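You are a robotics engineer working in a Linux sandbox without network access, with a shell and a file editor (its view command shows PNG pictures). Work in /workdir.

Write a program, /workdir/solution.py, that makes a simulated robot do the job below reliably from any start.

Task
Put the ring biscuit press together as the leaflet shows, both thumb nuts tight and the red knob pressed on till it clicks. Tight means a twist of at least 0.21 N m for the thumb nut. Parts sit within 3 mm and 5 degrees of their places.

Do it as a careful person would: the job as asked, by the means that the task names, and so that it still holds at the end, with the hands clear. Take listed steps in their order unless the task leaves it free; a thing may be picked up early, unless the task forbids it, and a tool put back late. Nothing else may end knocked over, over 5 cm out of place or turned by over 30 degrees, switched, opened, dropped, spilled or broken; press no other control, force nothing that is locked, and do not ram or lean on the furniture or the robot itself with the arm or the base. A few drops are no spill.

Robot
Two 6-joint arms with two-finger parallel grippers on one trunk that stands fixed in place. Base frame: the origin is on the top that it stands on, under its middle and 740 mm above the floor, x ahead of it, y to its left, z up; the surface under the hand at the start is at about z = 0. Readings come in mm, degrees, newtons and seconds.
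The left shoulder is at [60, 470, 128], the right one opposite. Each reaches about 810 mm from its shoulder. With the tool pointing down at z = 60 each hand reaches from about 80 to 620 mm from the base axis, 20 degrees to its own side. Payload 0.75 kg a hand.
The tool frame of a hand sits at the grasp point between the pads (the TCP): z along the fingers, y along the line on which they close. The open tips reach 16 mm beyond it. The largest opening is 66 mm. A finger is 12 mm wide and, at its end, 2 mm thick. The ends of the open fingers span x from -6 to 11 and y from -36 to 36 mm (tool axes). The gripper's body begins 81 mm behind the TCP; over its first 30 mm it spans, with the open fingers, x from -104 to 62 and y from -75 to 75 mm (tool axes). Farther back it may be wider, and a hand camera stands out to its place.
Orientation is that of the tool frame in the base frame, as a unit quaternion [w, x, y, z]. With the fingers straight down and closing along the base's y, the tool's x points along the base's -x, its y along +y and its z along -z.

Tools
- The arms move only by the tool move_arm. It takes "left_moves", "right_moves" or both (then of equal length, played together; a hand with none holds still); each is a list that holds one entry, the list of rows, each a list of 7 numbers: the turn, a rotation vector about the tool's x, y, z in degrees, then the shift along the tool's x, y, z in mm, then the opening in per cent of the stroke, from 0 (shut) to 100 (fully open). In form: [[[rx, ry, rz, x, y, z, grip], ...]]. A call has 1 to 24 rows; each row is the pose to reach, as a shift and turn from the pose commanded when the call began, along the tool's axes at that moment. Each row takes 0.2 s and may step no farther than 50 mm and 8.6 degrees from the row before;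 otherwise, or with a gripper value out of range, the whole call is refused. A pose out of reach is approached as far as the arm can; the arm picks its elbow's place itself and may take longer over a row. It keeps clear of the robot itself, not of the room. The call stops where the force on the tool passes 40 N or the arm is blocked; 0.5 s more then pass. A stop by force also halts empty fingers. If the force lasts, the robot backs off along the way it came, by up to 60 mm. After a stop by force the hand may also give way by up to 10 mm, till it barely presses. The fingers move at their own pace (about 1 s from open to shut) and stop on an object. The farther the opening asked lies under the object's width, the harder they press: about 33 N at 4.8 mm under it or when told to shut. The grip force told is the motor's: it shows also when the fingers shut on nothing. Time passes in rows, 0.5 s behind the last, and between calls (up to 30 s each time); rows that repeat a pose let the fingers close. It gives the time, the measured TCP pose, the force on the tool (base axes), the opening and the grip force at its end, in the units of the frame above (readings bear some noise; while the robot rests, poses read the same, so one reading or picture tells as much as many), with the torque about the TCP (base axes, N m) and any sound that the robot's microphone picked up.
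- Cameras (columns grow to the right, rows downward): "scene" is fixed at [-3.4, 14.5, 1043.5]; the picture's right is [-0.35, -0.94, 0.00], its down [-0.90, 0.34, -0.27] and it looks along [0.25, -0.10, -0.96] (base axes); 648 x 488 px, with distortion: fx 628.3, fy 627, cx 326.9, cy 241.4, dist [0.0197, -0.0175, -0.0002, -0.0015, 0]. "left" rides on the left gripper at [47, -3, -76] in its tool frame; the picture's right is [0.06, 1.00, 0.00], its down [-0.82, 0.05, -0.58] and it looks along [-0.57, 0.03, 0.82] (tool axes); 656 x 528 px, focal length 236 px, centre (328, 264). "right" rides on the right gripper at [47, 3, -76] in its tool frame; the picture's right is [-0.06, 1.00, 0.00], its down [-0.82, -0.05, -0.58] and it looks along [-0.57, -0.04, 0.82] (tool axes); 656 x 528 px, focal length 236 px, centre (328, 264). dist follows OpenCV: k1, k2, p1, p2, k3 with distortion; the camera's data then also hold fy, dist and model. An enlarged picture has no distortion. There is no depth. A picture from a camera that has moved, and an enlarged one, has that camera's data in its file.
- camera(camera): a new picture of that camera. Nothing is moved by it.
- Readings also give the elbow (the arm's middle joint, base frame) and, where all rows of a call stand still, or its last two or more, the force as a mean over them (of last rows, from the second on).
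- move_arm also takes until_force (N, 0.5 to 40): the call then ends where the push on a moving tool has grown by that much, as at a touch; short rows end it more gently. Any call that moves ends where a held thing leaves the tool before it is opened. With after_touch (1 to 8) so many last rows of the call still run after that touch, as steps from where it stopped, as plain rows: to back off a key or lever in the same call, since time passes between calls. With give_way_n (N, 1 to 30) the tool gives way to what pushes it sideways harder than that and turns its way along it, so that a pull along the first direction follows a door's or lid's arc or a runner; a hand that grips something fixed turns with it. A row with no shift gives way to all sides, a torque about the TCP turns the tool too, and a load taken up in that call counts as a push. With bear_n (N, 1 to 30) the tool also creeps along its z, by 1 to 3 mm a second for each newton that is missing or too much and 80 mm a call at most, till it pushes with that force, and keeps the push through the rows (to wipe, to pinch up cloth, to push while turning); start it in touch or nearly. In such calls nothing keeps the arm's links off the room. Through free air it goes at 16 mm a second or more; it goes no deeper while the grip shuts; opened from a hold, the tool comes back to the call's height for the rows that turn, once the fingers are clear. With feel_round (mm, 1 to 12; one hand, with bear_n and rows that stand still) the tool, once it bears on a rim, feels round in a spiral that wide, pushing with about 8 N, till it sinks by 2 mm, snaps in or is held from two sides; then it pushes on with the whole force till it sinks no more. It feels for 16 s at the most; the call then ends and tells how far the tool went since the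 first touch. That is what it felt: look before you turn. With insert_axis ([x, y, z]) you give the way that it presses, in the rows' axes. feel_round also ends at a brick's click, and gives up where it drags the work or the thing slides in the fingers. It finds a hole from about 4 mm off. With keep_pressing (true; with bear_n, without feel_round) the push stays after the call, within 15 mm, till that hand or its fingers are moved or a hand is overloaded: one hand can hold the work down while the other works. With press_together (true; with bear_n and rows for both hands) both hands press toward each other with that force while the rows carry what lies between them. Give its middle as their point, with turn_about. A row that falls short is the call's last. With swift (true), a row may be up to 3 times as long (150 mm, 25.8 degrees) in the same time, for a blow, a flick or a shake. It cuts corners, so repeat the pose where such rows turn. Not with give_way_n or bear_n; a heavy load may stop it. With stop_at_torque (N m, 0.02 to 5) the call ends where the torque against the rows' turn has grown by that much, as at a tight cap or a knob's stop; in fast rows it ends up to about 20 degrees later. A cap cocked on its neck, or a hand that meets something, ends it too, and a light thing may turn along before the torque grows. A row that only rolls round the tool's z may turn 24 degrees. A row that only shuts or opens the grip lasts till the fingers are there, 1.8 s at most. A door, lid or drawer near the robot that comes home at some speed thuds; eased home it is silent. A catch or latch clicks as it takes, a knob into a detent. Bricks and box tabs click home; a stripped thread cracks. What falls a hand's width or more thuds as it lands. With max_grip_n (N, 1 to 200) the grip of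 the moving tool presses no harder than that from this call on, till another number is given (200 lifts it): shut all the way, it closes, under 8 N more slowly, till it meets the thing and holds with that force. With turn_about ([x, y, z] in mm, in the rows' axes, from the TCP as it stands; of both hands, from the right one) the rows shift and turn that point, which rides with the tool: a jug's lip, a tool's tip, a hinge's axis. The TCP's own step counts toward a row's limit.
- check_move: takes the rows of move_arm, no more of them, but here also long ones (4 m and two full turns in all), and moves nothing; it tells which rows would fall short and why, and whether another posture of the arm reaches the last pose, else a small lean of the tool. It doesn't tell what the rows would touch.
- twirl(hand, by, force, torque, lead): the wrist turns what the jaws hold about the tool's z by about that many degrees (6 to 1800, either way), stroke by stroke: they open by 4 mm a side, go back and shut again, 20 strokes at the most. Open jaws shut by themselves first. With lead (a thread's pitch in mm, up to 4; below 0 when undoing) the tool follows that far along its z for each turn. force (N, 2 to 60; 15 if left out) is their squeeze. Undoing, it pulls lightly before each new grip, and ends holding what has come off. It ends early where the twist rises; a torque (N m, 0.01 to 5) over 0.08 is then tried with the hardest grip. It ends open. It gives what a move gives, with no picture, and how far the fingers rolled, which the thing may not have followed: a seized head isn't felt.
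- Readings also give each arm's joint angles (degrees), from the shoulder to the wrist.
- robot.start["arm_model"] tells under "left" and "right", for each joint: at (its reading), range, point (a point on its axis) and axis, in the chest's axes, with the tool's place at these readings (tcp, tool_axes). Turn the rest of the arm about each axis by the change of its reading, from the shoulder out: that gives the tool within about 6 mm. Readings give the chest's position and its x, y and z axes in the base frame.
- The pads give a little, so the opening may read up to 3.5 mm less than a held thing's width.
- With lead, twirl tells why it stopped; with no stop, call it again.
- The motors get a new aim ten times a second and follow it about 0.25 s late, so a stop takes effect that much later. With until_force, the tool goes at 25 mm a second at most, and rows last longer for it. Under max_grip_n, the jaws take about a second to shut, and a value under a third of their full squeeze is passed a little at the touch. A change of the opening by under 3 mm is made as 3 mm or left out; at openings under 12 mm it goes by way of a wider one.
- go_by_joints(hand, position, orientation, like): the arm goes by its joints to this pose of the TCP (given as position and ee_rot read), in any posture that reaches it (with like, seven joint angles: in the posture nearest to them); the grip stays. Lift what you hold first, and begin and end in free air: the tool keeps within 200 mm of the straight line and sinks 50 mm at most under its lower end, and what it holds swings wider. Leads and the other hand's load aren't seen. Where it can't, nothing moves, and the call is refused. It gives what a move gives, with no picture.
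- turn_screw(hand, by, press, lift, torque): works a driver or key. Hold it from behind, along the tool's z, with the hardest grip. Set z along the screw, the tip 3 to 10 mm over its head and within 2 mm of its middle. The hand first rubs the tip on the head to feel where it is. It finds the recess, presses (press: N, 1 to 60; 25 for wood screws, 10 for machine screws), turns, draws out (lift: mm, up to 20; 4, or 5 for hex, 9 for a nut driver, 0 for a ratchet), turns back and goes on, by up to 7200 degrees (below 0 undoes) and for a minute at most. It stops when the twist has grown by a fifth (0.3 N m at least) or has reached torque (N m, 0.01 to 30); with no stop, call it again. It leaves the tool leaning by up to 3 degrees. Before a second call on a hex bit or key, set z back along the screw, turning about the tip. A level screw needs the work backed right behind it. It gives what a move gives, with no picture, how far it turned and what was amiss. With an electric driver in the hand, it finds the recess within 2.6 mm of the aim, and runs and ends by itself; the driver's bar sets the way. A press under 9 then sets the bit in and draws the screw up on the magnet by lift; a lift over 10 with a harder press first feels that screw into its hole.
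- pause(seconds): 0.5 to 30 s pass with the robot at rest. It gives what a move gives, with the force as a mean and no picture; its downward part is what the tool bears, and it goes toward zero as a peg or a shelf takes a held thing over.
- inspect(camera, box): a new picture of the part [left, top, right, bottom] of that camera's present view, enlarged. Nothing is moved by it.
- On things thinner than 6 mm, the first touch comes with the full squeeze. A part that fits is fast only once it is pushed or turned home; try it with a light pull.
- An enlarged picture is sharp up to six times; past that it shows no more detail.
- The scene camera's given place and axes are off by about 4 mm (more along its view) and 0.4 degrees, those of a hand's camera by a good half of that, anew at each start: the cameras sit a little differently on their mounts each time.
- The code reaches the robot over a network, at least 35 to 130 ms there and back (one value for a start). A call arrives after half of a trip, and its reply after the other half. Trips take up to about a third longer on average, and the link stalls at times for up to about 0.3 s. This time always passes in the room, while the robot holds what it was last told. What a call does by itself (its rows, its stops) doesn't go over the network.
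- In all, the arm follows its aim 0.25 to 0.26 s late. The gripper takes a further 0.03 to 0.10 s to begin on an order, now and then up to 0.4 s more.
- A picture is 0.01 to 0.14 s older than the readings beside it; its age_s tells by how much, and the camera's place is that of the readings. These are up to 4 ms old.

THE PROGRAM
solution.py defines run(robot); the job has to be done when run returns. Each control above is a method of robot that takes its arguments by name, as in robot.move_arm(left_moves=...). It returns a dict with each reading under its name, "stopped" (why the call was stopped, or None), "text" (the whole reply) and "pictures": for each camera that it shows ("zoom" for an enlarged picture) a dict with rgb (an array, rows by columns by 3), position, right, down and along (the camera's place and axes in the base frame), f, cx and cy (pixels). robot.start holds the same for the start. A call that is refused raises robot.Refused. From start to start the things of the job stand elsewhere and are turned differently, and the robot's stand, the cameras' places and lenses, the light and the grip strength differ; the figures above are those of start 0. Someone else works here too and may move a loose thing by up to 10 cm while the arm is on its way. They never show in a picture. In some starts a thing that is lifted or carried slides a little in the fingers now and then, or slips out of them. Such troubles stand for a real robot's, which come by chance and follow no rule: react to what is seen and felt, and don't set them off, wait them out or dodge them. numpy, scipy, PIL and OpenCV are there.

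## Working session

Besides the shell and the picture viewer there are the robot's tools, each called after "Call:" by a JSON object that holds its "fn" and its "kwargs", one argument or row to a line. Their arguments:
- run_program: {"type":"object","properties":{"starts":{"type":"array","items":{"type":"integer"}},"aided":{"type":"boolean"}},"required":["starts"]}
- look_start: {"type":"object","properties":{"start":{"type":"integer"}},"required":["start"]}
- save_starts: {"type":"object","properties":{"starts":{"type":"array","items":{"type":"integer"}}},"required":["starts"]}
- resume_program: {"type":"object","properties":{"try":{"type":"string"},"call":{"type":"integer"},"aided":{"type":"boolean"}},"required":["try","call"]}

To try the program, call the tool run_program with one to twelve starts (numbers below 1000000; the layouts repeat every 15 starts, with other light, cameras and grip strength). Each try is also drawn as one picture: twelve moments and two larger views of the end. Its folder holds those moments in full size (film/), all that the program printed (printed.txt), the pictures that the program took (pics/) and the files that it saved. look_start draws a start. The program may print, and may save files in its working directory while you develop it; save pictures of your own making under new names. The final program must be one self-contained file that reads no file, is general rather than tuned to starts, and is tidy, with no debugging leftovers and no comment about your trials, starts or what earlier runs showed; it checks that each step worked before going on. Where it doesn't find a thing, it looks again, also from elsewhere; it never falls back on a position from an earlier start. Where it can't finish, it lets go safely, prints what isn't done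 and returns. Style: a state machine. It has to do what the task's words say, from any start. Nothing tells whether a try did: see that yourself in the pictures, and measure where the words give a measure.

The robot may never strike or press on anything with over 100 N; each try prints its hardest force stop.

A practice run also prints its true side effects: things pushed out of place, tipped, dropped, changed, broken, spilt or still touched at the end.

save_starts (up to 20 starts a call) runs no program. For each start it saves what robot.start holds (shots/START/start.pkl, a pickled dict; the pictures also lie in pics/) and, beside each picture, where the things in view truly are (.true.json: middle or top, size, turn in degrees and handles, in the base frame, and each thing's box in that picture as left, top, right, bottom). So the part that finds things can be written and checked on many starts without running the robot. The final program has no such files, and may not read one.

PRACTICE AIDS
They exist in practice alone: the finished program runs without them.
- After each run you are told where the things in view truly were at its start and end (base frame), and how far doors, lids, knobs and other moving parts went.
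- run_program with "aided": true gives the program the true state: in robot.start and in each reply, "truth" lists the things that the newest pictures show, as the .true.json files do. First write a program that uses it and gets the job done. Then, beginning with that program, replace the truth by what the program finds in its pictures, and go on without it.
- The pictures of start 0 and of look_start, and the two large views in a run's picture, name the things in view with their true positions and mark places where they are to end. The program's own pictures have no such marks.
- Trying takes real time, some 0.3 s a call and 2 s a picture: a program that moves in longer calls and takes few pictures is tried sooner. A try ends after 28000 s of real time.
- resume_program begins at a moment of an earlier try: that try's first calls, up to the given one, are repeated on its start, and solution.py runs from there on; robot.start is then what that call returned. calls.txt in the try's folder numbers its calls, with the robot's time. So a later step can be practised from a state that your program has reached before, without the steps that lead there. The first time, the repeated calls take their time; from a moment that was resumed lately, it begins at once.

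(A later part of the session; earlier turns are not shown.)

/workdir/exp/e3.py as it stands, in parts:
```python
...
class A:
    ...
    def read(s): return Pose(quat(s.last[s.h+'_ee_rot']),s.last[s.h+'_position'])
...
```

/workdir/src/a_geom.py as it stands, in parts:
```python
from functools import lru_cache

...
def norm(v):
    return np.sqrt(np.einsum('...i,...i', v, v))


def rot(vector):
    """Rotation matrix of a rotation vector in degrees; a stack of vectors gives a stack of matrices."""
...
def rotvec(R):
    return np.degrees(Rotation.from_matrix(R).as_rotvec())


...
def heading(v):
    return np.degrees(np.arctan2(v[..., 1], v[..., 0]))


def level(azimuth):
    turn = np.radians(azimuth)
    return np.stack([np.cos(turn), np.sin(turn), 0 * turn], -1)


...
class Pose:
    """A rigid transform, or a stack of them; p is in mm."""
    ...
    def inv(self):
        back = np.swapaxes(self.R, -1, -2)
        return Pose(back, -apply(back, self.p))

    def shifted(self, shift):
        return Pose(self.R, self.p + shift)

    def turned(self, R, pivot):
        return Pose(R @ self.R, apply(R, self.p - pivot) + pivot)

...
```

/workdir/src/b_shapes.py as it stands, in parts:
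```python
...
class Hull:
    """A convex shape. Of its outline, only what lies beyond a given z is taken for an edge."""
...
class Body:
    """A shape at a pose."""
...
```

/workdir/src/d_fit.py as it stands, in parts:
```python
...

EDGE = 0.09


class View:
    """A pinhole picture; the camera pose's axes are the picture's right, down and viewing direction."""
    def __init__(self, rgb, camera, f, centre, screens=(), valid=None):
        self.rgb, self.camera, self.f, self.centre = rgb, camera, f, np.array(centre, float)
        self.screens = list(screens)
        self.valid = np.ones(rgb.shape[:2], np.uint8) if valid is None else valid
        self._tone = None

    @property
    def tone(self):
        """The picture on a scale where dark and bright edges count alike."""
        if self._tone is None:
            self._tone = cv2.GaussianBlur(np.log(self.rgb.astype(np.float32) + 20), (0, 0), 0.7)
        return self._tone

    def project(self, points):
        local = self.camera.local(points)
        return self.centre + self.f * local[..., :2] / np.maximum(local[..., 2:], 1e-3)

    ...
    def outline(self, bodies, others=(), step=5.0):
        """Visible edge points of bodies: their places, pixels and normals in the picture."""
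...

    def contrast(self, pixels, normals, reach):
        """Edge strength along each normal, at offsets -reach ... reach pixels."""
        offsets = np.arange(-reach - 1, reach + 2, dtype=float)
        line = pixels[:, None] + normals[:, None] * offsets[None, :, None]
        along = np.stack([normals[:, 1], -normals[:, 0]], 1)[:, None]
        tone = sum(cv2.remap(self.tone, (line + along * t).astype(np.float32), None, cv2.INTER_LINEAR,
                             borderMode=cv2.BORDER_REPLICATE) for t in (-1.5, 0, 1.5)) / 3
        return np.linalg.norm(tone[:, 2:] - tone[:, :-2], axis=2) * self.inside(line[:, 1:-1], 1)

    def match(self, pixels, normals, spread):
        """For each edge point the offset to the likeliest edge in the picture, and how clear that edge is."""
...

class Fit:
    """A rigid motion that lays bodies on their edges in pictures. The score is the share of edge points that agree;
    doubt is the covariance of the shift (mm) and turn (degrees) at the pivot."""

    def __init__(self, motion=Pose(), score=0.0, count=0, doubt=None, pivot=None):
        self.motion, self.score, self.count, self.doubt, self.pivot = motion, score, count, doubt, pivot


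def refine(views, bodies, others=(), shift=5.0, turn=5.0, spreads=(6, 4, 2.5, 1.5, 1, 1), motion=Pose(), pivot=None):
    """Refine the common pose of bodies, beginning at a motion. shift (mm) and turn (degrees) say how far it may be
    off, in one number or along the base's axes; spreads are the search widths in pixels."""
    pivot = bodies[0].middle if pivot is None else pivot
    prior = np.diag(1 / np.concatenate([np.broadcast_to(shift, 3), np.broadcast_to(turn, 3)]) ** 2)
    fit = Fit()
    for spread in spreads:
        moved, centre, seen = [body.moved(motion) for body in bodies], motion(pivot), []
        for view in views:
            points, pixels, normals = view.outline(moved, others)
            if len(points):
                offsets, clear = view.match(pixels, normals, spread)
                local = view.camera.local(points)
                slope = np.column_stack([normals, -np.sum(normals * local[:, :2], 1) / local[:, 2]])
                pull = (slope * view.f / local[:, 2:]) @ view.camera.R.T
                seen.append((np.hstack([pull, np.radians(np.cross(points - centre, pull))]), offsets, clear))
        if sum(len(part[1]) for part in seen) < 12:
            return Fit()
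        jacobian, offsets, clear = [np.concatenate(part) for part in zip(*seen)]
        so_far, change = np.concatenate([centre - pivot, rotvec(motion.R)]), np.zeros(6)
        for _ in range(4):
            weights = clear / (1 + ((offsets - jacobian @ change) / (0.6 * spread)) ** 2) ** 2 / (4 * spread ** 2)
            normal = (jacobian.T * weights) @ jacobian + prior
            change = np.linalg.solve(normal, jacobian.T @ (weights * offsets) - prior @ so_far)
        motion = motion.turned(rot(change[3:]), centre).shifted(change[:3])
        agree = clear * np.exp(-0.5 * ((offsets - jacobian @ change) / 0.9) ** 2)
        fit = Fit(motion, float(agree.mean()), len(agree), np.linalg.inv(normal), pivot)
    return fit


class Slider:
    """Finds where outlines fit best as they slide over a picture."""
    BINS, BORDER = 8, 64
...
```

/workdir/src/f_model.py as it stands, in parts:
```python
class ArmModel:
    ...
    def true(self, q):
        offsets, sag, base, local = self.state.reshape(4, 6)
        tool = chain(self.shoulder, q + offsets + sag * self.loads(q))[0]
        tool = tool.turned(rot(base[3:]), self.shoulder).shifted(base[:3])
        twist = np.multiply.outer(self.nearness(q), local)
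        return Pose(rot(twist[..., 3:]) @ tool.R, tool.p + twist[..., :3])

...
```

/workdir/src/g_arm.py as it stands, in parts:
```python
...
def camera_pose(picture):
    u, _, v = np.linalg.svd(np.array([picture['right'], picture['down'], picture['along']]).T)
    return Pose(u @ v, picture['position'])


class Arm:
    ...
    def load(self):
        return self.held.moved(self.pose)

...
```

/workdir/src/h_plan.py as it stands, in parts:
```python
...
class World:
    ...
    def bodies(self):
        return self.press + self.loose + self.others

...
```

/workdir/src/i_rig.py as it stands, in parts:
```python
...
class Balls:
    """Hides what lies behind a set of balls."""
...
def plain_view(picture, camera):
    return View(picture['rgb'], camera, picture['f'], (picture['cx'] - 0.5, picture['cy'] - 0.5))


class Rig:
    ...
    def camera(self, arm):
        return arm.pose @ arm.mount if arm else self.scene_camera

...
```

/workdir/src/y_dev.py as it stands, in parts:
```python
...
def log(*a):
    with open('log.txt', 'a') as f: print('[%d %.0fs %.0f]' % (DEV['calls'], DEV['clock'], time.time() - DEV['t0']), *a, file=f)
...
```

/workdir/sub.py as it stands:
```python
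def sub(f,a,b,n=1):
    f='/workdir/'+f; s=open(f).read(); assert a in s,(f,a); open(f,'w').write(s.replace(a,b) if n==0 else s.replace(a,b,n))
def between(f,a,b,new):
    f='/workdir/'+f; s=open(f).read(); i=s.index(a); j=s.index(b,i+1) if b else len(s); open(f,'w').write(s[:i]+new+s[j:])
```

View /workdir/view/m.png

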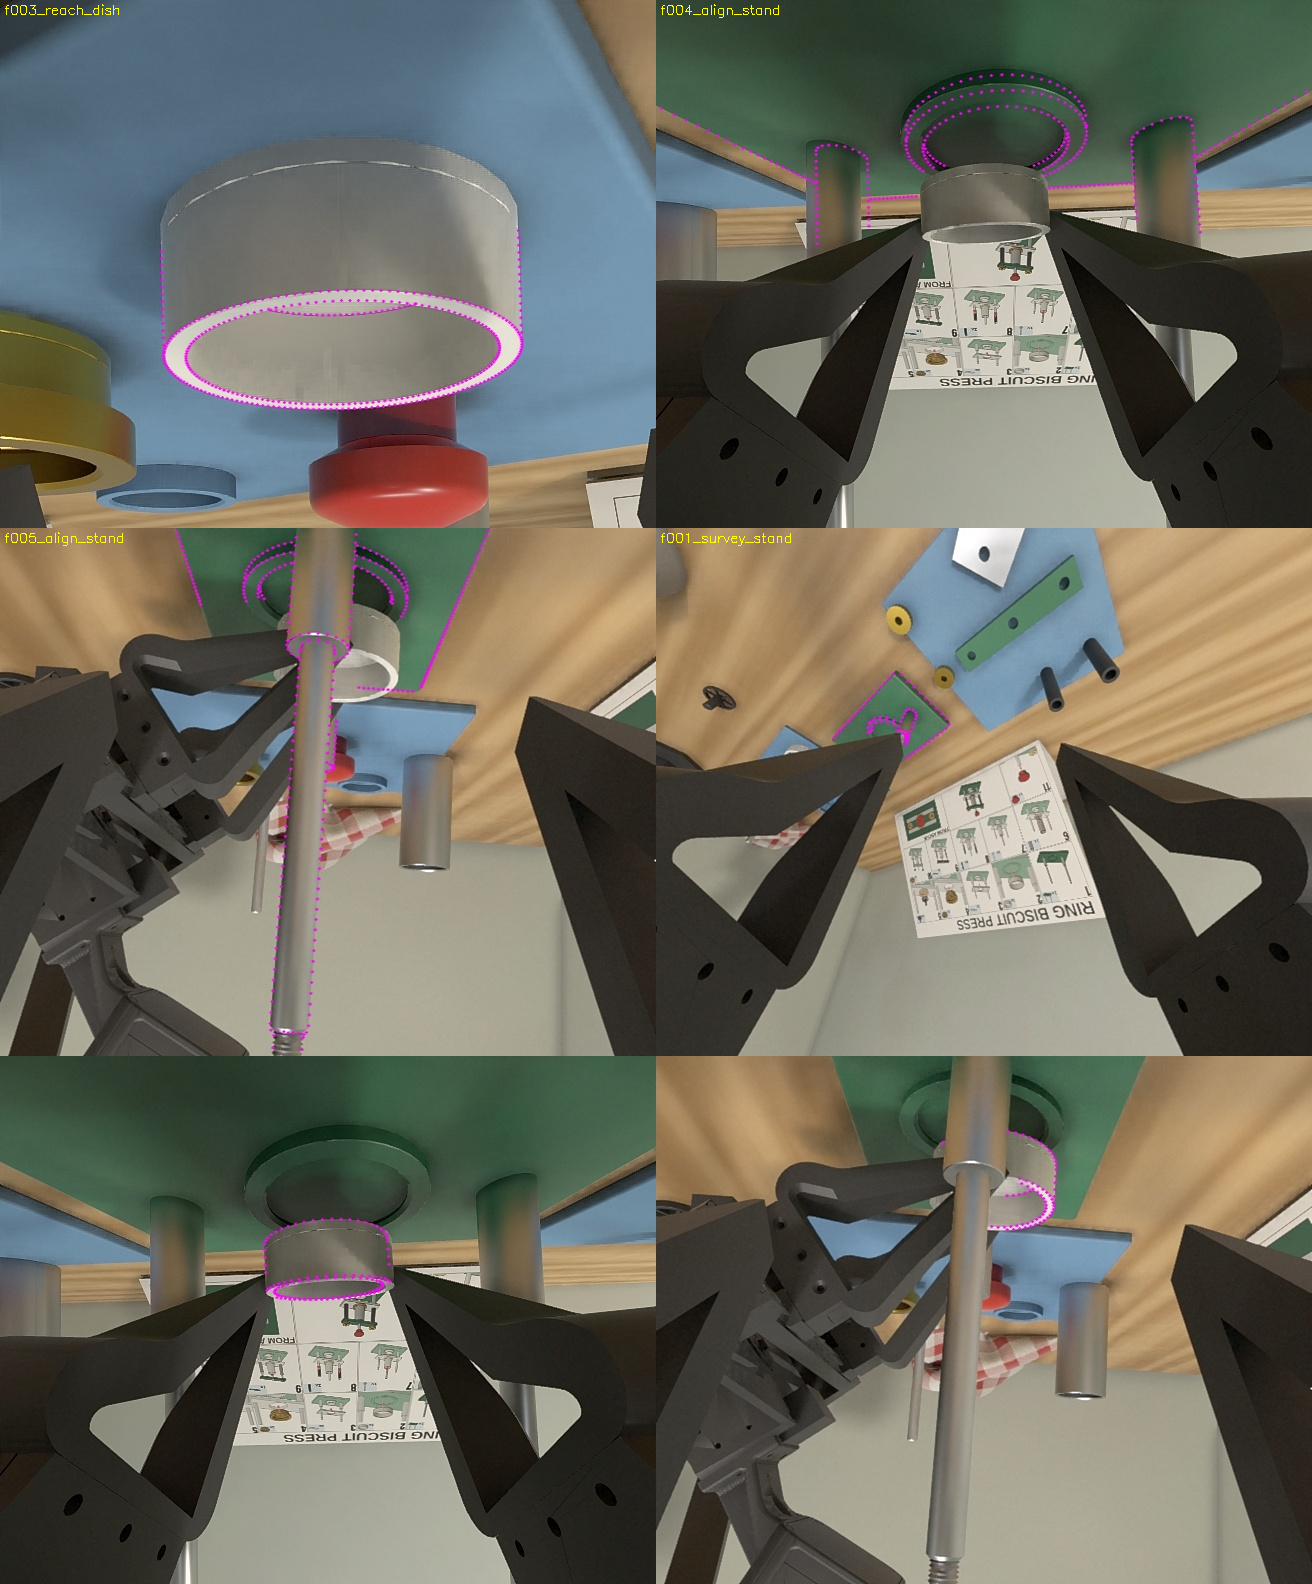

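```bash
cd /workdir && cat exp/off.py && python - <<'EOF'
import cv2,numpy as np
a=cv2.imread('runs/009_start7/pics/019_zoom.png'); b=cv2.imread('runs/009_start7/pics/020_zoom.png')
g=lambda x:(255*(x/255.)**0.6).astype(np.uint8)
cv2.imwrite('view/m.png',np.vstack([cv2.resize(g(a[50:250,215:465]),None,fx=5,fy=5,interpolation=cv2.INTER_CUBIC)[:700],cv2.resize(g(b[0:140,205:455]),None,fx=5,fy=5,interpolation=cv2.INTER_CUBIC)]))
EOF
```

```text
import sys,pickle,json,glob
G=globals()
for f in ['src/a_geom.py','src/b_shapes.py','src/c_parts.py','src/d_fit.py','src/e_kin.py','src/f_model.py']: exec(open('/workdir/'+f).read(),G)
np.set_printoptions(precision=2,suppress=True,linewidth=170)
def mkview(p):
    R=np.array([p['right'],p['down'],p['along']]).T; u,_,v=np.linalg.svd(R)
    return View(p['rgb'],Pose(u@v,p['position']),p['f'],(p['cx']-0.5,p['cy']-0.5))
def draw(view,bodies,others=(),sc=1,gamma=0.7):
    im=(255*(view.rgb[:,:,::-1]/255.)**gamma).astype(np.uint8)
    im=cv2.resize(im,None,fx=sc,fy=sc,interpolation=cv2.INTER_CUBIC)
    P,uv,n=view.outline(bodies,others,step=6/sc)
    for u in (uv+0.5)*sc-0.5: cv2.circle(im,(int(u[0]*16),int(u[1]*16)),12,(255,0,255),-1,cv2.LINE_AA,4)
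    return im
def grid(ims,cols,path):
    H=max(i.shape[0] for i in ims);W=max(i.shape[1] for i in ims); rows=(len(ims)+cols-1)//cols
    M=np.zeros((rows*H,cols*W,3),np.uint8)
    for k,i in enumerate(ims): M[k//cols*H:k//cols*H+i.shape[0],k%cols*W:k%cols*W+i.shape[1]]=i
    cv2.imwrite(path,M)
def loadpic(path):
    p=json.load(open(path[:-4]+'.json')); p['rgb']=cv2.imread(path)[:,:,::-1].copy(); return p
def slide(view,bodies,reach,others=()):
    P,uv,n=view.outline(bodies,others,step=6)
    S=Slider(view).scores(uv,n,reach); j,i=np.unravel_index(S.argmax(),S.shape)
    c=bodies[0].middle; px=view.project(c)
    return Pose(p=view.camera.p+view.ray(px+[i-reach,j-reach])*norm(c-view.camera.p)-c),S.max()
from scipy.spatial import cKDTree
def fitdims(obs,keys,spreads=(5,3,2,1.5,1,1),step=4):
    """obs: list of [view, body, others]; poses free per obs"""
    global SHAPES
    for spread in spreads:
        H=np.eye(len(keys))*0.05; g=np.zeros(len(keys)); alt=[]
        for k in keys:
            d=dict(D); d[k]+=0.02; alt.append(shapes(d))
        for o in obs:
            v,b,oth=o
            f=fit_edges([v],[b],oth,shift=10,turn=5,spreads=(spread,spread)); b=o[1]=b.moved(f.motion)
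            P,uv,n=v.outline([b],oth,step); off,cl=v.match(uv,n,spread)
            loc=v.camera.local(P); pull=(np.column_stack([n,-np.sum(n*loc[:,:2],1)/loc[:,2]])*v.f/loc[:,2:])@v.camera.R.T
            Jp=np.hstack([pull,np.cross(P-b.middle,pull)]); Jd=np.zeros((len(P),len(keys)))
            for i,S in enumerate(alt):
                b2=Body(b.kind,b.pose); b2.shape=S[b.kind]; P2,_,_=v.outline([b2],oth,step)
                dd,ix=cKDTree(P2).query(P); Jd[:,i]=np.where(dd<0.1,np.sum((P2[ix]-P)*pull,1)/0.02,0)
            w=cl/(1+(off/(0.6*spread))**2)**2
            A=(Jp.T*w)@Jp+np.diag([1e-2]*3+[100]*3); B=(Jp.T*w)@Jd; Ai=np.linalg.inv(A)
            H+=(Jd.T*w)@Jd-B.T@Ai@B; g+=Jd.T@(w*off)-B.T@Ai@(Jp.T@(w*off))
        dx=np.linalg.solve(H,g)
        for k,x in zip(keys,dx): D[k]+=float(np.clip(1.3*x,-2,2))
        SHAPES.update(shapes(D))
        for o in obs: o[1]=Body(o[1].kind,o[1].pose)
    print({k:(round(D[k],2),round(float(s),2)) for k,s in zip(keys,np.sqrt(np.diag(np.linalg.inv(H))))})
def quat(q): return Rotation.from_quat([q[1],q[2],q[3],q[0]]).as_matrix()
def coarse_cam(v,bodies,grain=1.5,size=320,reach=30):
    c=bodies[0].middle; a=v.aimed(c,grain,size); sl=Slider(a); best=(0,)
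    for roll in range(-6,7,2):
      for sc in (0.95,1,1.05):
        m=Pose().turned(rot(a.camera.axis*roll),c).shifted((c-a.camera.p)*(sc-1))
        P,uv,n=a.outline([b.moved(m) for b in bodies],step=4); S=sl.scores(uv,n,reach); j,i=np.unravel_index(S.argmax(),S.shape)
        if S.max()>best[0]: best=(S.max(),m.turned(swing(a.camera.axis,a.ray(a.centre+[i-reach,j-reach])),a.camera.p))
    m=best[1]; f=fit_edges([a],[b.moved(m) for b in bodies],shift=15,turn=4,spreads=(4,3,2,1.5,1))
    return f.motion@m
```

View /workdir/view/m.png

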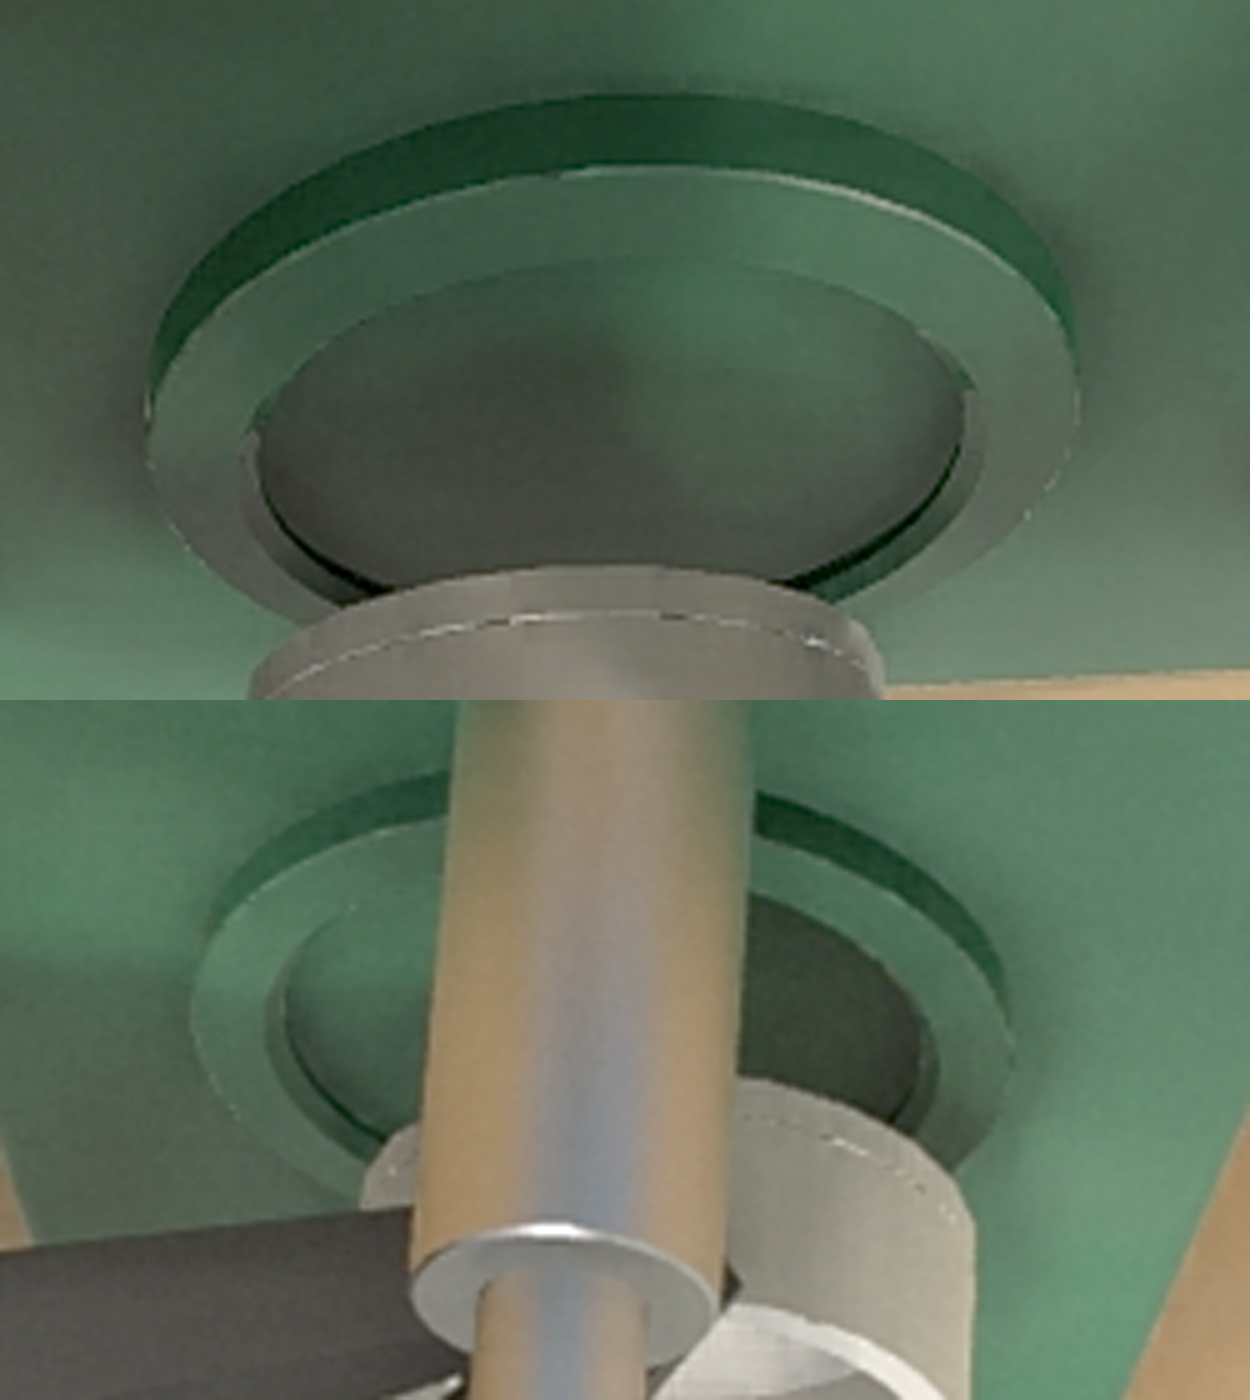

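```bash
cd /workdir && python - <<'EOF'
import json
for c in ('scene',):
    for t in json.load(open(f'shots/7/pics/000_{c}.true.json'))['things']: print({k:v for k,v in t.items() if k!='box'})
EOF
cat runs/009_start7/pics/019_zoom.json; ls runs/006_start14 runs/005_start10; python - <<'EOF'
import pickle
L=pickle.load(open('/workdir/runs/006_start14/log.pkl','rb')); print(type(L),len(L)); print([(k,type(v)) for k,v in (L[0].items() if isinstance(L[0],dict) else enumerate(L[0]))])
EOF
cat exp/dims.py
```

```text
{'name': 'press stand', 'centre': [313.0, 26.0, 100.0], 'size': [190.0, 110.0, 200.0], 'yaw': -89.0, 'tilt': 0, 'foot_top_z': [0.0, 200.0]}
{'name': 'catch dish', 'centre': [247.0, -160.0, 17.0], 'size': [50.0, 50.0, 18.0], 'yaw': -90.0, 'tilt': 0, 'foot_top_z': [8.0, 26.0]}
{'name': 'wide yoke', 'centre': [207.0, 344.0, 13.0], 'size': [156.0, 58.0, 10.0], 'yaw': -60.0, 'tilt': 0, 'foot_top_z': [8.0, 18.0]}
{'name': 'die cup', 'centre': [247.0, -240.0, 20.0], 'size': [56.0, 56.0, 23.0], 'yaw': -90.0, 'tilt': 0, 'foot_top_z': [8.0, 31.0]}
{'name': 'ring die', 'centre': [112.0, -151.0, 15.0], 'size': [40.0, 40.0, 30.0], 'yaw': -178.0, 'tilt': 0, 'foot_top_z': [0.0, 30.0]}
{'name': 'dough barrel', 'centre': [408.0, -226.0, 52.0], 'size': [40.0, 40.0, 88.0], 'yaw': -72.0, 'tilt': 0, 'foot_top_z': [8.0, 96.0]}
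{'name': 'plunger', 'centre': [272.0, -338.0, 72.0], 'size': [34.0, 34.0, 128.0], 'yaw': -147.0, 'tilt': 0, 'foot_top_z': [8.0, 136.0]}
{'name': 'spacer sleeve', 'centre': [387.0, 348.0, 51.0], 'size': [18.0, 18.0, 85.0], 'yaw': -91.0, 'tilt': 0, 'foot_top_z': [8.0, 93.0]}
{'name': 'spacer sleeve', 'centre': [386.0, 288.0, 51.0], 'size': [18.0, 18.0, 85.0], 'yaw': -91.0, 'tilt': 0, 'foot_top_z': [8.0, 93.0]}
{'name': 'narrow bridge', 'centre': [305.0, 283.0, 14.0], 'size': [156.0, 30.0, 12.0], 'yaw': -92.0, 'tilt': 0, 'foot_top_z': [8.0, 20.0]}
{'name': 'thumb nut', 'centre': [221.0, 177.0, 16.0], 'size': [28.0, 28.0, 16.0], 'yaw': 132.0, 'tilt': 0, 'foot_top_z': [8.0, 24.0]}
{'name': 'thumb nut', 'centre': [301.0, 173.0, 16.0], 'size': [28.0, 28.0, 16.0], 'yaw': -21.0, 'tilt': 0, 'foot_top_z': [8.0, 24.0]}
{'name': 'palm knob', 'centre': [325.0, -193.0, 24.0], 'size': [42.0, 42.0, 32.0], 'yaw': 64.0, 'tilt': 0, 'foot_top_z': [8.0, 40.0]}
{'name': 'draining board', 'centre': [307.0, -230.0, 8.0], 'size': [220.0, 220.0, 16.0], 'yaw': -90.0, 'tilt': 0, 'foot_top_z': [0.0, 16.0]}
{'name': 'press leaflet', 'centre': [581.0, 15.0, 133.0], 'size': [420.0, 193.0, 265.0], 'yaw': -90.0, 'tilt': 0, 'foot_top_z': [0.0, 265.0]}
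{'name': 'peg board', 'centre': [310.0, 275.0, 14.0], 'size': [220.0, 220.0, 28.0], 'yaw': -91.0, 'tilt': 0, 'foot_top_z': [0.0, 28.0]}
{"position": [219.2, 25.0, 68.0], "right": [0.0165, 0.9988, 0.0471], "down": [0.0419, -0.0478, 0.998], "along": [0.999, -0.0145, -0.0427], "f": 235.7, "cx": 328.0, "cy": 264.0, "age_s": 0.048}runs/005_start10:
calls.txt
film
film.png
fing_half.png
fing_open.png
fing_shut.png
log.pkl
p0_dish.png
p10_nut.png
p11_knob.png
p1_yoke.png
p2_cup.png
p3_die.png
p4_barrel.png
p5_plunger.png
p6_sleeve.png
p7_sleeve.png
p8_bridge.png
p9_nut.png
pics
printed.txt
sc_stand.png
sl0.png
sl1.png
sl2.png
sl3.png
sl4.png
sl5.png
sl6.png
sl7.png
sl8.png
solution.py
sr0.png
sr1.png
sr2.png
sr3.png
sr4.png
sr5.png
sr6.png
sr7.png
sr8.png

runs/006_start14:
calls.txt
film
film.png
log.pkl
p0_0170_stand.png
p0_030_stand.png
p0_1170_stand.png
p0_130_stand.png
p0_2170_stand.png
p0_230_stand.png
p0_3170_stand.png
p0_330_stand.png
p10_0_nut.png
p10_1_nut.png
p10_2_nut.png
p11_1_nut.png
p11_2_nut.png
p12_1_knob.png
p12_2_knob.png
p1_0_dish.png
p1_2_dish.png
p2_0_yoke.png
p2_1_yoke.png
p2_2_yoke.png
p3_0_cup.png
p4_2_die.png
p5_0_barrel.png
p5_1_barrel.png
p5_2_barrel.png
p6_0_plunger.png
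p6_2_plunger.png
p7_0_sleeve.png
p7_1_sleeve.png
p7_2_sleeve.png
p8_0_sleeve.png
p8_1_sleeve.png
p8_2_sleeve.png
p9_0_bridge.png
p9_1_bridge.png
p9_2_bridge.png
pics
printed.txt
solution.py
<class 'tuple'> 2
[(0, <class 'dict'>), (1, <class 'dict'>), (2, <class 'dict'>), (3, <class 'dict'>), (4, <class 'dict'>), (5, <class 'dict'>), (6, <class 'dict'>), (7, <class 'dict'>), (8, <class 'dict'>), (9, <class 'dict'>), (10, <class 'dict'>), (11, <class 'dict'>), (12, <class 'dict'>), (13, <class 'dict'>), (14, <class 'dict'>), (15, <class 'dict'>), (16, <class 'dict'>), (17, <class 'dict'>), (18, <class 'dict'>), (19, <class 'dict'>), (20, <class 'dict'>), (21, <class 'dict'>), (22, <class 'dict'>), (23, <class 'dict'>), (24, <class 'dict'>), (25, <class 'dict'>), (26, <class 'dict'>), (27, <class 'dict'>), (28, <class 'dict'>), (29, <class 'dict'>), (30, <class 'dict'>), (31, <class 'dict'>), (32, <class 'dict'>), (33, <class 'dict'>), (34, <class 'dict'>), (35, <class 'dict'>)]
D=dict(base_h=14,fil=2.5,ring_o=33,ring_i=27,ring_h=18,post_x=62,sh_r=9,sh_h=66,post_r=5,post_h=176,th_r=4,top=196,base_l=190,base_w=110,
 dish_o=25,dish_i=22,dish_h=18,dish_f=3,
 yoke_hx=62,yoke_hr=6.2,yoke_br=24,
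 br_hx=62,br_hr=6.2,br_cr=6,
 cup_o=28,cup_lo=23.5,cup_fz=14,cup_i=21,cup_li=16,cup_lz=10,cup_h=23,
 die_o=20,die_i=17,die_t=4,die_s=6,die_h=30,
 bar_o=20,bar_i=18,bar_h=88,
 pl_o=17,pl_t=16,pl_r=5,pl_h=128,
 sl_o=9,sl_i=6.2,sl_h=85,
 nut_o=13.7,nut_hub=8,nut_z=5,nut_i=4.2,nut_h=16,
 kn_o=21,kn_hub=13,kn_z=16,kn_z2=26,kn_i=5)
def shapes(D):
    g=type('g',(),D); S={}
    s=Shape().plate(g.base_l,g.base_w,g.base_h,fillet=g.fil).turned([(g.ring_i,g.base_h),(g.ring_o,g.base_h),(g.ring_o,g.ring_h),(g.ring_i,g.ring_h)])
    for x in(-g.post_x,g.post_x):
        s.turned([(0,g.base_h),(g.sh_r,g.base_h),(g.sh_r,g.sh_h),(g.post_r,g.sh_h),(g.post_r,g.post_h),(g.th_r,g.post_h),(g.th_r,g.top),(0,g.top)],(x,0))
    S['stand']=s
    S['dish']=Shape().turned([(0,0),(g.dish_o,0),(g.dish_o,g.dish_h),(g.dish_i,g.dish_h),(g.dish_i,g.dish_f),(0,g.dish_f)])
    S['yoke']=Shape().plate(156,58,10,[(-g.yoke_hx,g.yoke_hr),(0,g.yoke_br),(g.yoke_hx,g.yoke_hr)])
    S['bridge']=Shape().plate(156,30,12,[(-g.br_hx,g.br_hr),(0,g.br_cr),(g.br_hx,g.br_hr)])
    S['cup']=Shape().turned([(g.cup_li,0),(g.cup_lo,0),(g.cup_lo,g.cup_fz),(g.cup_o,g.cup_fz),(g.cup_o,g.cup_h),(g.cup_i,g.cup_h),(g.cup_i,g.cup_lz),(g.cup_li,g.cup_lz)])
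    S['die']=Shape().turned([(g.die_i,0),(g.die_o,0),(g.die_o,g.die_t),(g.die_i,g.die_t)]).turned([(0,0),(g.die_s,0),(g.die_s,g.die_h),(0,g.die_h)])
    S['barrel']=Shape().turned([(g.bar_i,0),(g.bar_o,0),(g.bar_o,g.bar_h),(g.bar_i,g.bar_h)])
    S['plunger']=Shape().turned([(0,0),(g.pl_o,0),(g.pl_o,g.pl_t),(g.pl_r,g.pl_t),(g.pl_r,g.pl_h),(0,g.pl_h)])
    S['sleeve']=Shape().turned([(g.sl_i,0),(g.sl_o,0),(g.sl_o,g.sl_h),(g.sl_i,g.sl_h)])
    S['nut']=Shape().turned([(g.nut_i,0),(g.nut_hub,0),(g.nut_hub,g.nut_z),(g.nut_o,g.nut_z),(g.nut_o,g.nut_h),(g.nut_i,g.nut_h)])
    S['knob']=Shape().turned([(g.kn_i,0),(g.kn_hub,0),(g.kn_hub,g.kn_z),(g.kn_o,g.kn_z),(g.kn_o,g.kn_z2),(g.kn_o-3,g.kn_z2+3),(10,31.3),(0,32),(0,20),(g.kn_i,20)],smooth=(4,5,6))
    S['board']=Shape().plate(220,220,8,fillet=1.5)
    return S
SHAPES=shapes(D)
```

```bash
cd /workdir && python - <<'EOF'
from sub import *
s=open('src/d_fit.py').read()
i=s.index('class Fit:')
new='''class Fit:
    """A rigid motion that lays bodies on their edges in pictures. The score is the share of edge points that agree;
    doubt is the covariance of the shift (mm) and turn (degrees) at the pivot."""

    def __init__(self, motion=Pose(), score=0.0, count=0, doubt=None, pivot=None):
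        self.motion, self.score, self.count, self.doubt, self.pivot = motion, score, count, doubt, pivot


def within(shift, turn):
    """The covariance of a pose that may be off by a shift and a turn, each one number or along the base's axes."""
    return np.diag(np.concatenate([np.broadcast_to(shift, 3), np.broadcast_to(turn, 3)]) ** 2.0)


def motion_of(change, pivot):
    return Pose().turned(rot(change[..., 3:]), pivot).shifted(change[..., :3])


def change_of(motion, pivot):
    return np.concatenate([motion(pivot) - pivot, rotvec(motion.R)])


def refine(views, bodies, others, doubt, pivot, motion=Pose(), spreads=(3, 2, 1.5, 1, 1)):
    """Refine the common pose of bodies, beginning at a motion; spreads are the search widths in pixels."""
    prior, fit = np.linalg.inv(doubt), Fit()
    for spread in spreads:
        moved, centre, seen = [body.moved(motion) for body in bodies], motion(pivot), []
        for view in views:
            points, pixels, normals = view.outline(moved, others)
            if len(points):
                seen.append((view.slopes(points, normals, centre), *view.match(pixels, normals, spread)))
        if sum(len(part[1]) for part in seen) < 12:
            return Fit()
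        slopes, offsets, clear = [np.concatenate(part) for part in zip(*seen)]
        so_far, change = change_of(motion, pivot), np.zeros(6)
        for _ in range(4):
            weights = clear / (1 + ((offsets - slopes @ change) / (0.6 * spread)) ** 2) ** 2 / (2 + 2 * spread ** 2)
            normal = (slopes.T * weights) @ slopes + prior
            change = np.linalg.solve(normal, slopes.T @ (weights * offsets) - prior @ so_far)
        motion = motion_of(change, centre) @ motion
        agree = clear * np.exp(-0.5 * ((offsets - slopes @ change) / 0.9) ** 2)
        fit = Fit(motion, float(agree.mean()), len(agree), np.linalg.inv(normal), pivot)
    return fit


def locate(views, bodies, others, doubt, pivot=None):
    """Fit bodies whose pose is in doubt: a swarm of poses is bred on ever finer edge maps, and its best are refined."""
    pivot = bodies[0].middle if pivot is None else pivot
    outlines = [(view, *view.outline(bodies, others)) for view in views]
    count = sum(len(points) for _, points, _, _ in outlines)
    if count < 12:
        return Fit()
    slopes = np.vstack([view.slopes(points, normals, pivot) for view, points, _, normals in outlines])
    metric, prior, skip = slopes.T @ slopes / count, np.linalg.inv(doubt), count // 200 + 1
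    random, swarm = np.random.default_rng(0), np.zeros((1, 6))
    blur = np.sqrt(np.trace(metric @ doubt))
    jitter = 1.5 * doubt
    for blur in np.geomspace(np.clip(blur / 2.5, 1.5, 16), 1.2, 6):
        young = swarm[random.integers(len(swarm), size=1200)]
        swarm = np.vstack([swarm, young + random.normal(size=young.shape) @ np.linalg.cholesky(jitter).T])
        motions = motion_of(swarm, pivot)
        scores = sum(view.response(motions(points[::skip]), normals[::skip], blur).sum(1)
                     for view, points, _, normals in outlines) * skip / count
        swarm = swarm[np.argsort(0.004 * np.sum(swarm @ prior * swarm, 1) - scores)[:40]]
        jitter = np.linalg.inv(2 * prior + 2 * metric / blur ** 2)
    starts = [np.zeros(6)]
    for change in swarm:
        if all((change - start) @ metric @ (change - start) > 2 for start in starts) and len(starts) < 4:
            starts.append(change)
    fits = [refine(views, bodies, others, doubt, pivot, motion_of(start, pivot)) for start in starts]
    return max(fits, key=lambda fit: fit.score * fit.count / (fit.count + 20))


'''
s=s[:i]+new
s=s.replace('''        self._tone = None

    @property
    def tone(self):
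        """The picture on a scale where dark and bright edges count alike."""
        if self._tone is None:
            self._tone = cv2.GaussianBlur(np.log(self.rgb.astype(np.float32) + 20), (0, 0), 0.7)
        return self._tone
''','''
    @cached_property
    def tone(self):
        """The picture on a scale where dark and bright edges count alike."""
        return cv2.GaussianBlur(np.log(self.rgb.astype(np.float32) + 20), (0, 0), 0.7)

    @cached_property
    def maps(self):
        """How clear an edge there is at each pixel, for each direction of its normal; in five ever halved sizes."""
        gx, gy = (cv2.Sobel(self.tone, cv2.CV_32F, *order, scale=0.25) for order in ((1, 0), (0, 1)))
        xx, xy, yy = ((a * b) @ np.ones(3, np.float32) for a, b in ((gx, gx), (gx, gy), (gy, gy)))
        inner, maps = cv2.erode(self.valid, np.ones((5, 5), np.uint8)), []
        for c, s, _ in level(np.arange(BINS) * 180 / BINS).astype(np.float32):
            across = c * c * xx + 2 * c * s * xy + s * s * yy
            share = across / (xx + yy + 1e-9)
            maps.append(across / (across + EDGE ** 2) * share * share * share * inner)
        sizes = [maps]
        for _ in range(4):
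            sizes.append([cv2.dilate(each, np.ones((2, 2), np.uint8))[1::2, 1::2] for each in sizes[-1]])
        return [np.stack([cv2.GaussianBlur(each, (0, 0), 0.8) for each in maps]) for maps in sizes]

    def response(self, points, normals, blur):
        """How clear an edge there is within about blur pixels of each point."""
        halvings = int(np.clip(np.round(np.log2(blur)), 0, 4))
        maps, index = self.maps[halvings], ((self.project(points) + 0.5) / 2 ** halvings).astype(int)
        u, v = np.clip(index[..., 0], 0, maps.shape[2] - 1), np.clip(index[..., 1], 0, maps.shape[1] - 1)
        return np.where((u == index[..., 0]) & (v == index[..., 1]), maps[bins_of(normals), v, u], 0.25)
''')
s=s.replace('''EDGE = 0.09

''','''EDGE, BINS = 0.09, 8


def bins_of(normals):
    return np.round(heading(normals) / 180 * BINS).astype(int) % BINS

''')
s=s.replace('''    def contrast(self''','''    def slopes(self, points, normals, pivot):
        """How far edge points move along their normals in the picture with a shift and a turn about a pivot."""
        local = self.camera.local(points)
        slope = np.column_stack([normals, -np.sum(normals * local[:, :2], 1) / local[:, 2]])
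        pull = (slope * self.f / local[:, 2:]) @ self.camera.R.T
        return np.hstack([pull, np.radians(np.cross(points - pivot, pull))])

    def contrast(self''')
open('src/d_fit.py','w').write(s)
sub('src/a_geom.py','from functools import lru_cache','from functools import cached_property, lru_cache')
EOF
cat > exp/off.py <<'EOF'
import sys,pickle,json,glob,time
G=globals()
for f in ['a_geom','b_shapes','c_parts','d_fit','e_kin','f_model','g_arm','h_plan','i_rig']: exec(open('/workdir/src/'+f+'.py').read(),G)
np.set_printoptions(precision=2,suppress=True,linewidth=170)
from scipy.spatial import cKDTree
def mkview(p): return plain_view(p,camera_pose(p))
def unbare(d):
    v=View(cv2.imdecode(d['jpg'],1),Pose(d['R'],d['p']),d['f'],d['c'],[Body('finger',Pose(s[0],s[1]),Hull(s[2])) if len(s)==3 else Balls(*s) for s in d['screens']]); v.tag=d['tag']; v.who=d['who']; return v
def loadfit(path):
    d=pickle.load(open(path,'rb')); mk=lambda B:[Body(k,Pose(R,p)) for k,R,p in B]
    return [unbare(v) for v in d['views']],mk(d['bodies']),mk(d['others']),Pose(*d['motion']),d
def draw(view,bodies,others=(),sc=1,gamma=0.7,crop=False):
    im=(255*(view.rgb[:,:,::-1]/255.)**gamma).astype(np.uint8)
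    if not bodies: return im
    if crop:
        uv=view.outline(bodies,others)[1]
        if len(uv)==0: return im
        lo=np.maximum(uv.min(0)-12,0).astype(int); hi=(uv.max(0)+12).astype(int); im=im[lo[1]:hi[1],lo[0]:hi[0]]; sc=min(crop/im.shape[1],crop*0.8/im.shape[0])
    else: lo=0
    im=cv2.resize(im,None,fx=sc,fy=sc,interpolation=cv2.INTER_CUBIC)
    P,uv,n=view.outline(bodies,others,step=8/sc)
    for u in (uv-lo+0.5)*sc-0.5: cv2.circle(im,(int(u[0]*16),int(u[1]*16)),13,(255,0,255),-1,cv2.LINE_AA,4)
    return im
def grid(ims,cols,path='/workdir/view/m.png'):
    H=max(i.shape[0] for i in ims);W=max(i.shape[1] for i in ims); rows=(len(ims)+cols-1)//cols
    M=np.zeros((rows*H,cols*W,3),np.uint8)
    for k,i in enumerate(ims): M[k//cols*H:k//cols*H+i.shape[0],k%cols*W:k%cols*W+i.shape[1]]=i
    cv2.imwrite(path,M)
def loadpic(path):
    p=json.load(open(path[:-4]+'.json')); p['rgb']=cv2.imread(path)[:,:,::-1].copy(); return p
def fitdims(obs,make,D,keys,spreads=(3,2,1.5,1,1,1),step=4,doubt=within(5,3)):
    """obs: list of [view, pose, others]; poses free per obs; make(D)->shape"""
    for spread in spreads:
        H=np.eye(len(keys))*0.3; g=np.zeros(len(keys)); S=make(D); alt=[make({**D,k:D[k]+0.02}) for k in keys]; sc=[]
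        for o in obs:
            v,pose,oth=o; b=Body('x',pose,S)
            f=refine([v],[b],oth,doubt,b.middle,spreads=(spread,spread)); b=b.moved(f.motion); o[1]=b.pose; sc.append(f.score)
            P,uv,n=v.outline([b],oth,step); off,cl=v.match(uv,n,spread)
            Jp=v.slopes(P,n,b.middle); Jd=np.zeros((len(P),len(keys)))
            for i,S2 in enumerate(alt):
                P2=v.outline([Body('x',b.pose,S2)],oth,step)[0]
                dd,ix=cKDTree(P2).query(P); Jd[:,i]=np.where(dd<0.1,np.sum((P2[ix]-P)*Jp[:,:3],1)/0.02,0)
            w=cl/(1+(off/(0.6*spread))**2)**2
            A=(Jp.T*w)@Jp+np.linalg.inv(doubt); B=(Jp.T*w)@Jd; Ai=np.linalg.inv(A)
            H+=(Jd.T*w)@Jd-B.T@Ai@B; g+=Jd.T@(w*off)-B.T@Ai@(Jp.T@(w*off))
        dx=np.linalg.solve(H,g)
        for k,x in zip(keys,dx): D[k]+=float(np.clip(1.3*x,-1.5,1.5))
    print({k:(round(D[k],2),round(float(s),2)) for k,s in zip(keys,np.sqrt(np.diag(np.linalg.inv(H))))},'scores',np.array(sc))
EOF
cat > /tmp/t.py <<'EOF'
exec(open('/workdir/exp/off.py').read())
ims=[]
for f in ['f004_align_stand','f005_align_stand','f001_survey_stand','f002_survey_stand']:
    V,B,O,m,d=loadfit('/workdir/runs/009_start7/'+f+'.pkl'); t=time.time()
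    fit=locate(V,B,O,within(6,2)); print(f,d['score'],fit.score,fit.count,change_of(fit.motion,fit.pivot),time.time()-t)
    ims.append(draw(V[0],[b.moved(fit.motion) for b in B],O))
    rng=np.random.default_rng(1); res=[]
    for k in range(8):
        e=motion_of(rng.normal(size=6)*[6,6,6,2,2,2],fit.pivot)@fit.motion; t=time.time()
        g=locate(V,[b.moved(e) for b in B],O,within(6,2)); res.append((g.score,norm((g.motion@e)(fit.pivot)-fit.motion(fit.pivot))))
    print(np.array(res).T,time.time()-t)
grid(ims,2)
EOF
python /tmp/t.py
```

```text
f004_align_stand 0.43510378958215656 0.7834659452973456 413 [-5.21  1.1   1.69  0.92  0.55  0.78] 1.2380790710449219
[[0.78 0.78 0.78 0.78 0.78 0.77 0.78 0.78]
 [0.08 0.04 0.03 0.14 0.08 0.32 0.08 0.02]] 0.9010002613067627
f005_align_stand 0.7502545580027266 0.7493270256261452 471 [-3.58 -2.6   5.34 -0.32 -0.44 -0.48] 1.0277836322784424
[[0.75 0.75 0.75 0.75 0.75 0.7  0.75 0.75]
 [0.14 0.19 0.08 0.05 0.2  1.04 0.16 0.11]] 0.6871805191040039
f001_survey_stand 0.7922919071535262 0.79251142932714 112 [ 5.32 -0.45 -2.46 -0.33 -0.77  1.25] 0.489351749420166
[[0.73 0.78 0.79 0.78 0.76 0.74 0.75 0.8 ]
 [4.28 1.17 2.93 1.76 4.07 7.91 4.85 3.  ]] 0.3923335075378418
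f002_survey_stand 0.9362223154543383 0.9305601329962566 51 [ 0.69  8.13  6.59  0.41 -0.12  0.18] 0.3831939697265625
[[0.91 0.93 0.93 0.68 0.84 0.84 0.83 0.94]
 [3.75 0.59 0.75 1.95 7.76 6.79 7.07 2.71]] 0.2557966709136963
```

View /workdir/view/m.png

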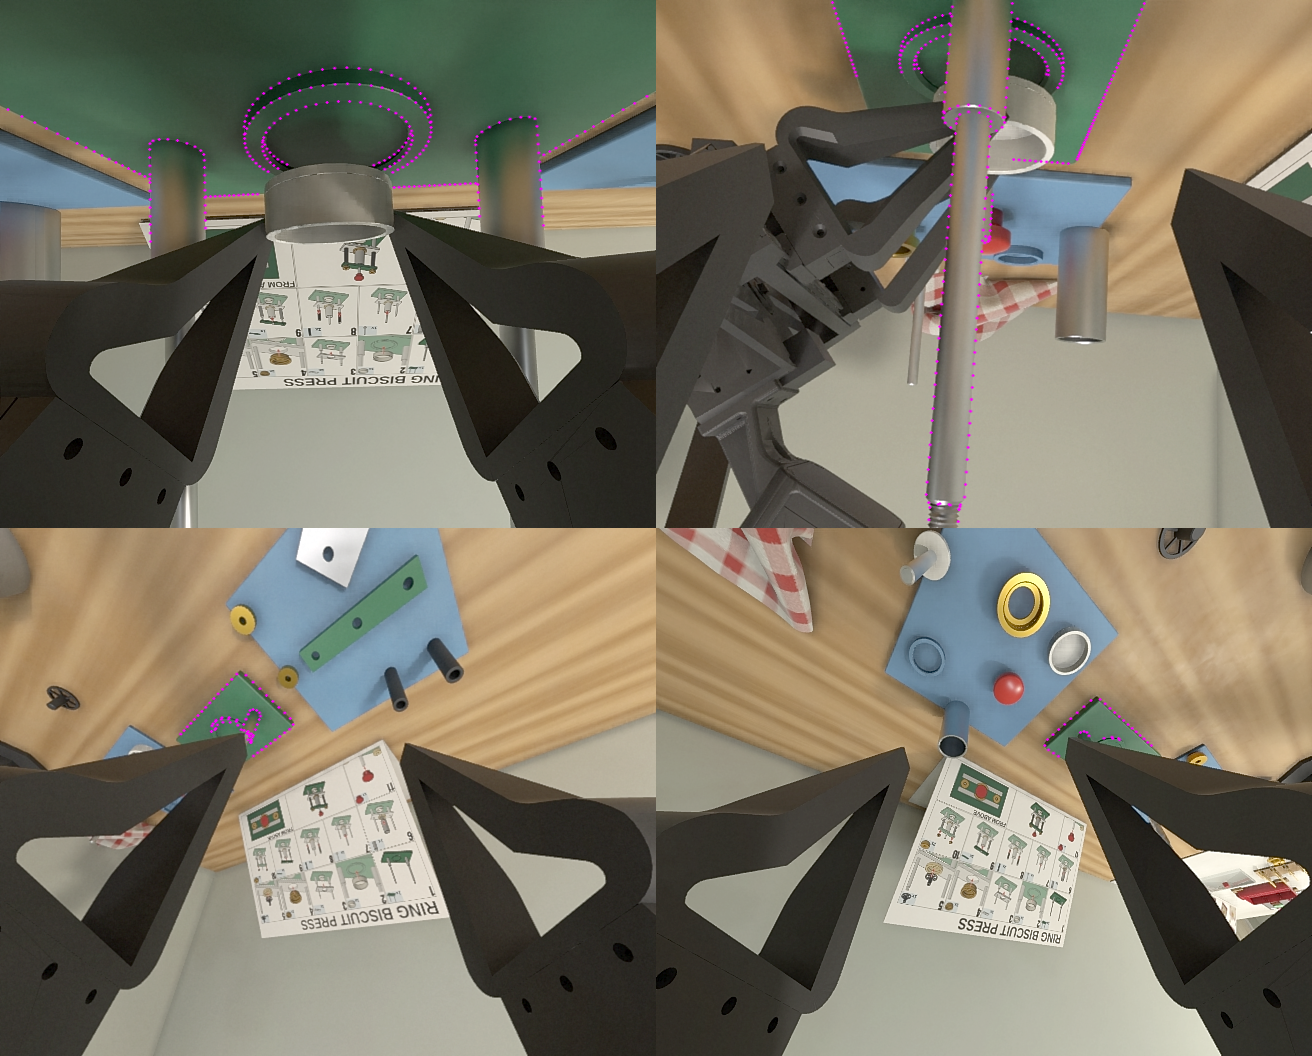

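```bash
cd /workdir && cat runs/009_start7/calls.txt | cut -c1-150 | head -30; cat runs/009_start7/printed.txt | head
```

```text
1 3.4 s move_arm
2 6.9 s move_arm
3 7.0 s inspect
4 7.8 s inspect
5 14.4 s move_arm
6 19.8 s move_arm
7 20.0 s inspect
8 22.1 s move_arm
9 23.6 s move_arm
10 24.7 s move_arm
11 26.3 s move_arm
12 28.6 s move_arm
13 32.6 s move_arm
14 32.7 s inspect
15 32.9 s inspect
16 37.3 s move_arm
17 38.5 s move_arm
18 39.5 s move_arm
19 40.6 s move_arm
20 41.6 s move_arm
21 42.9 s move_arm
Trouble: the dish does not go in
```

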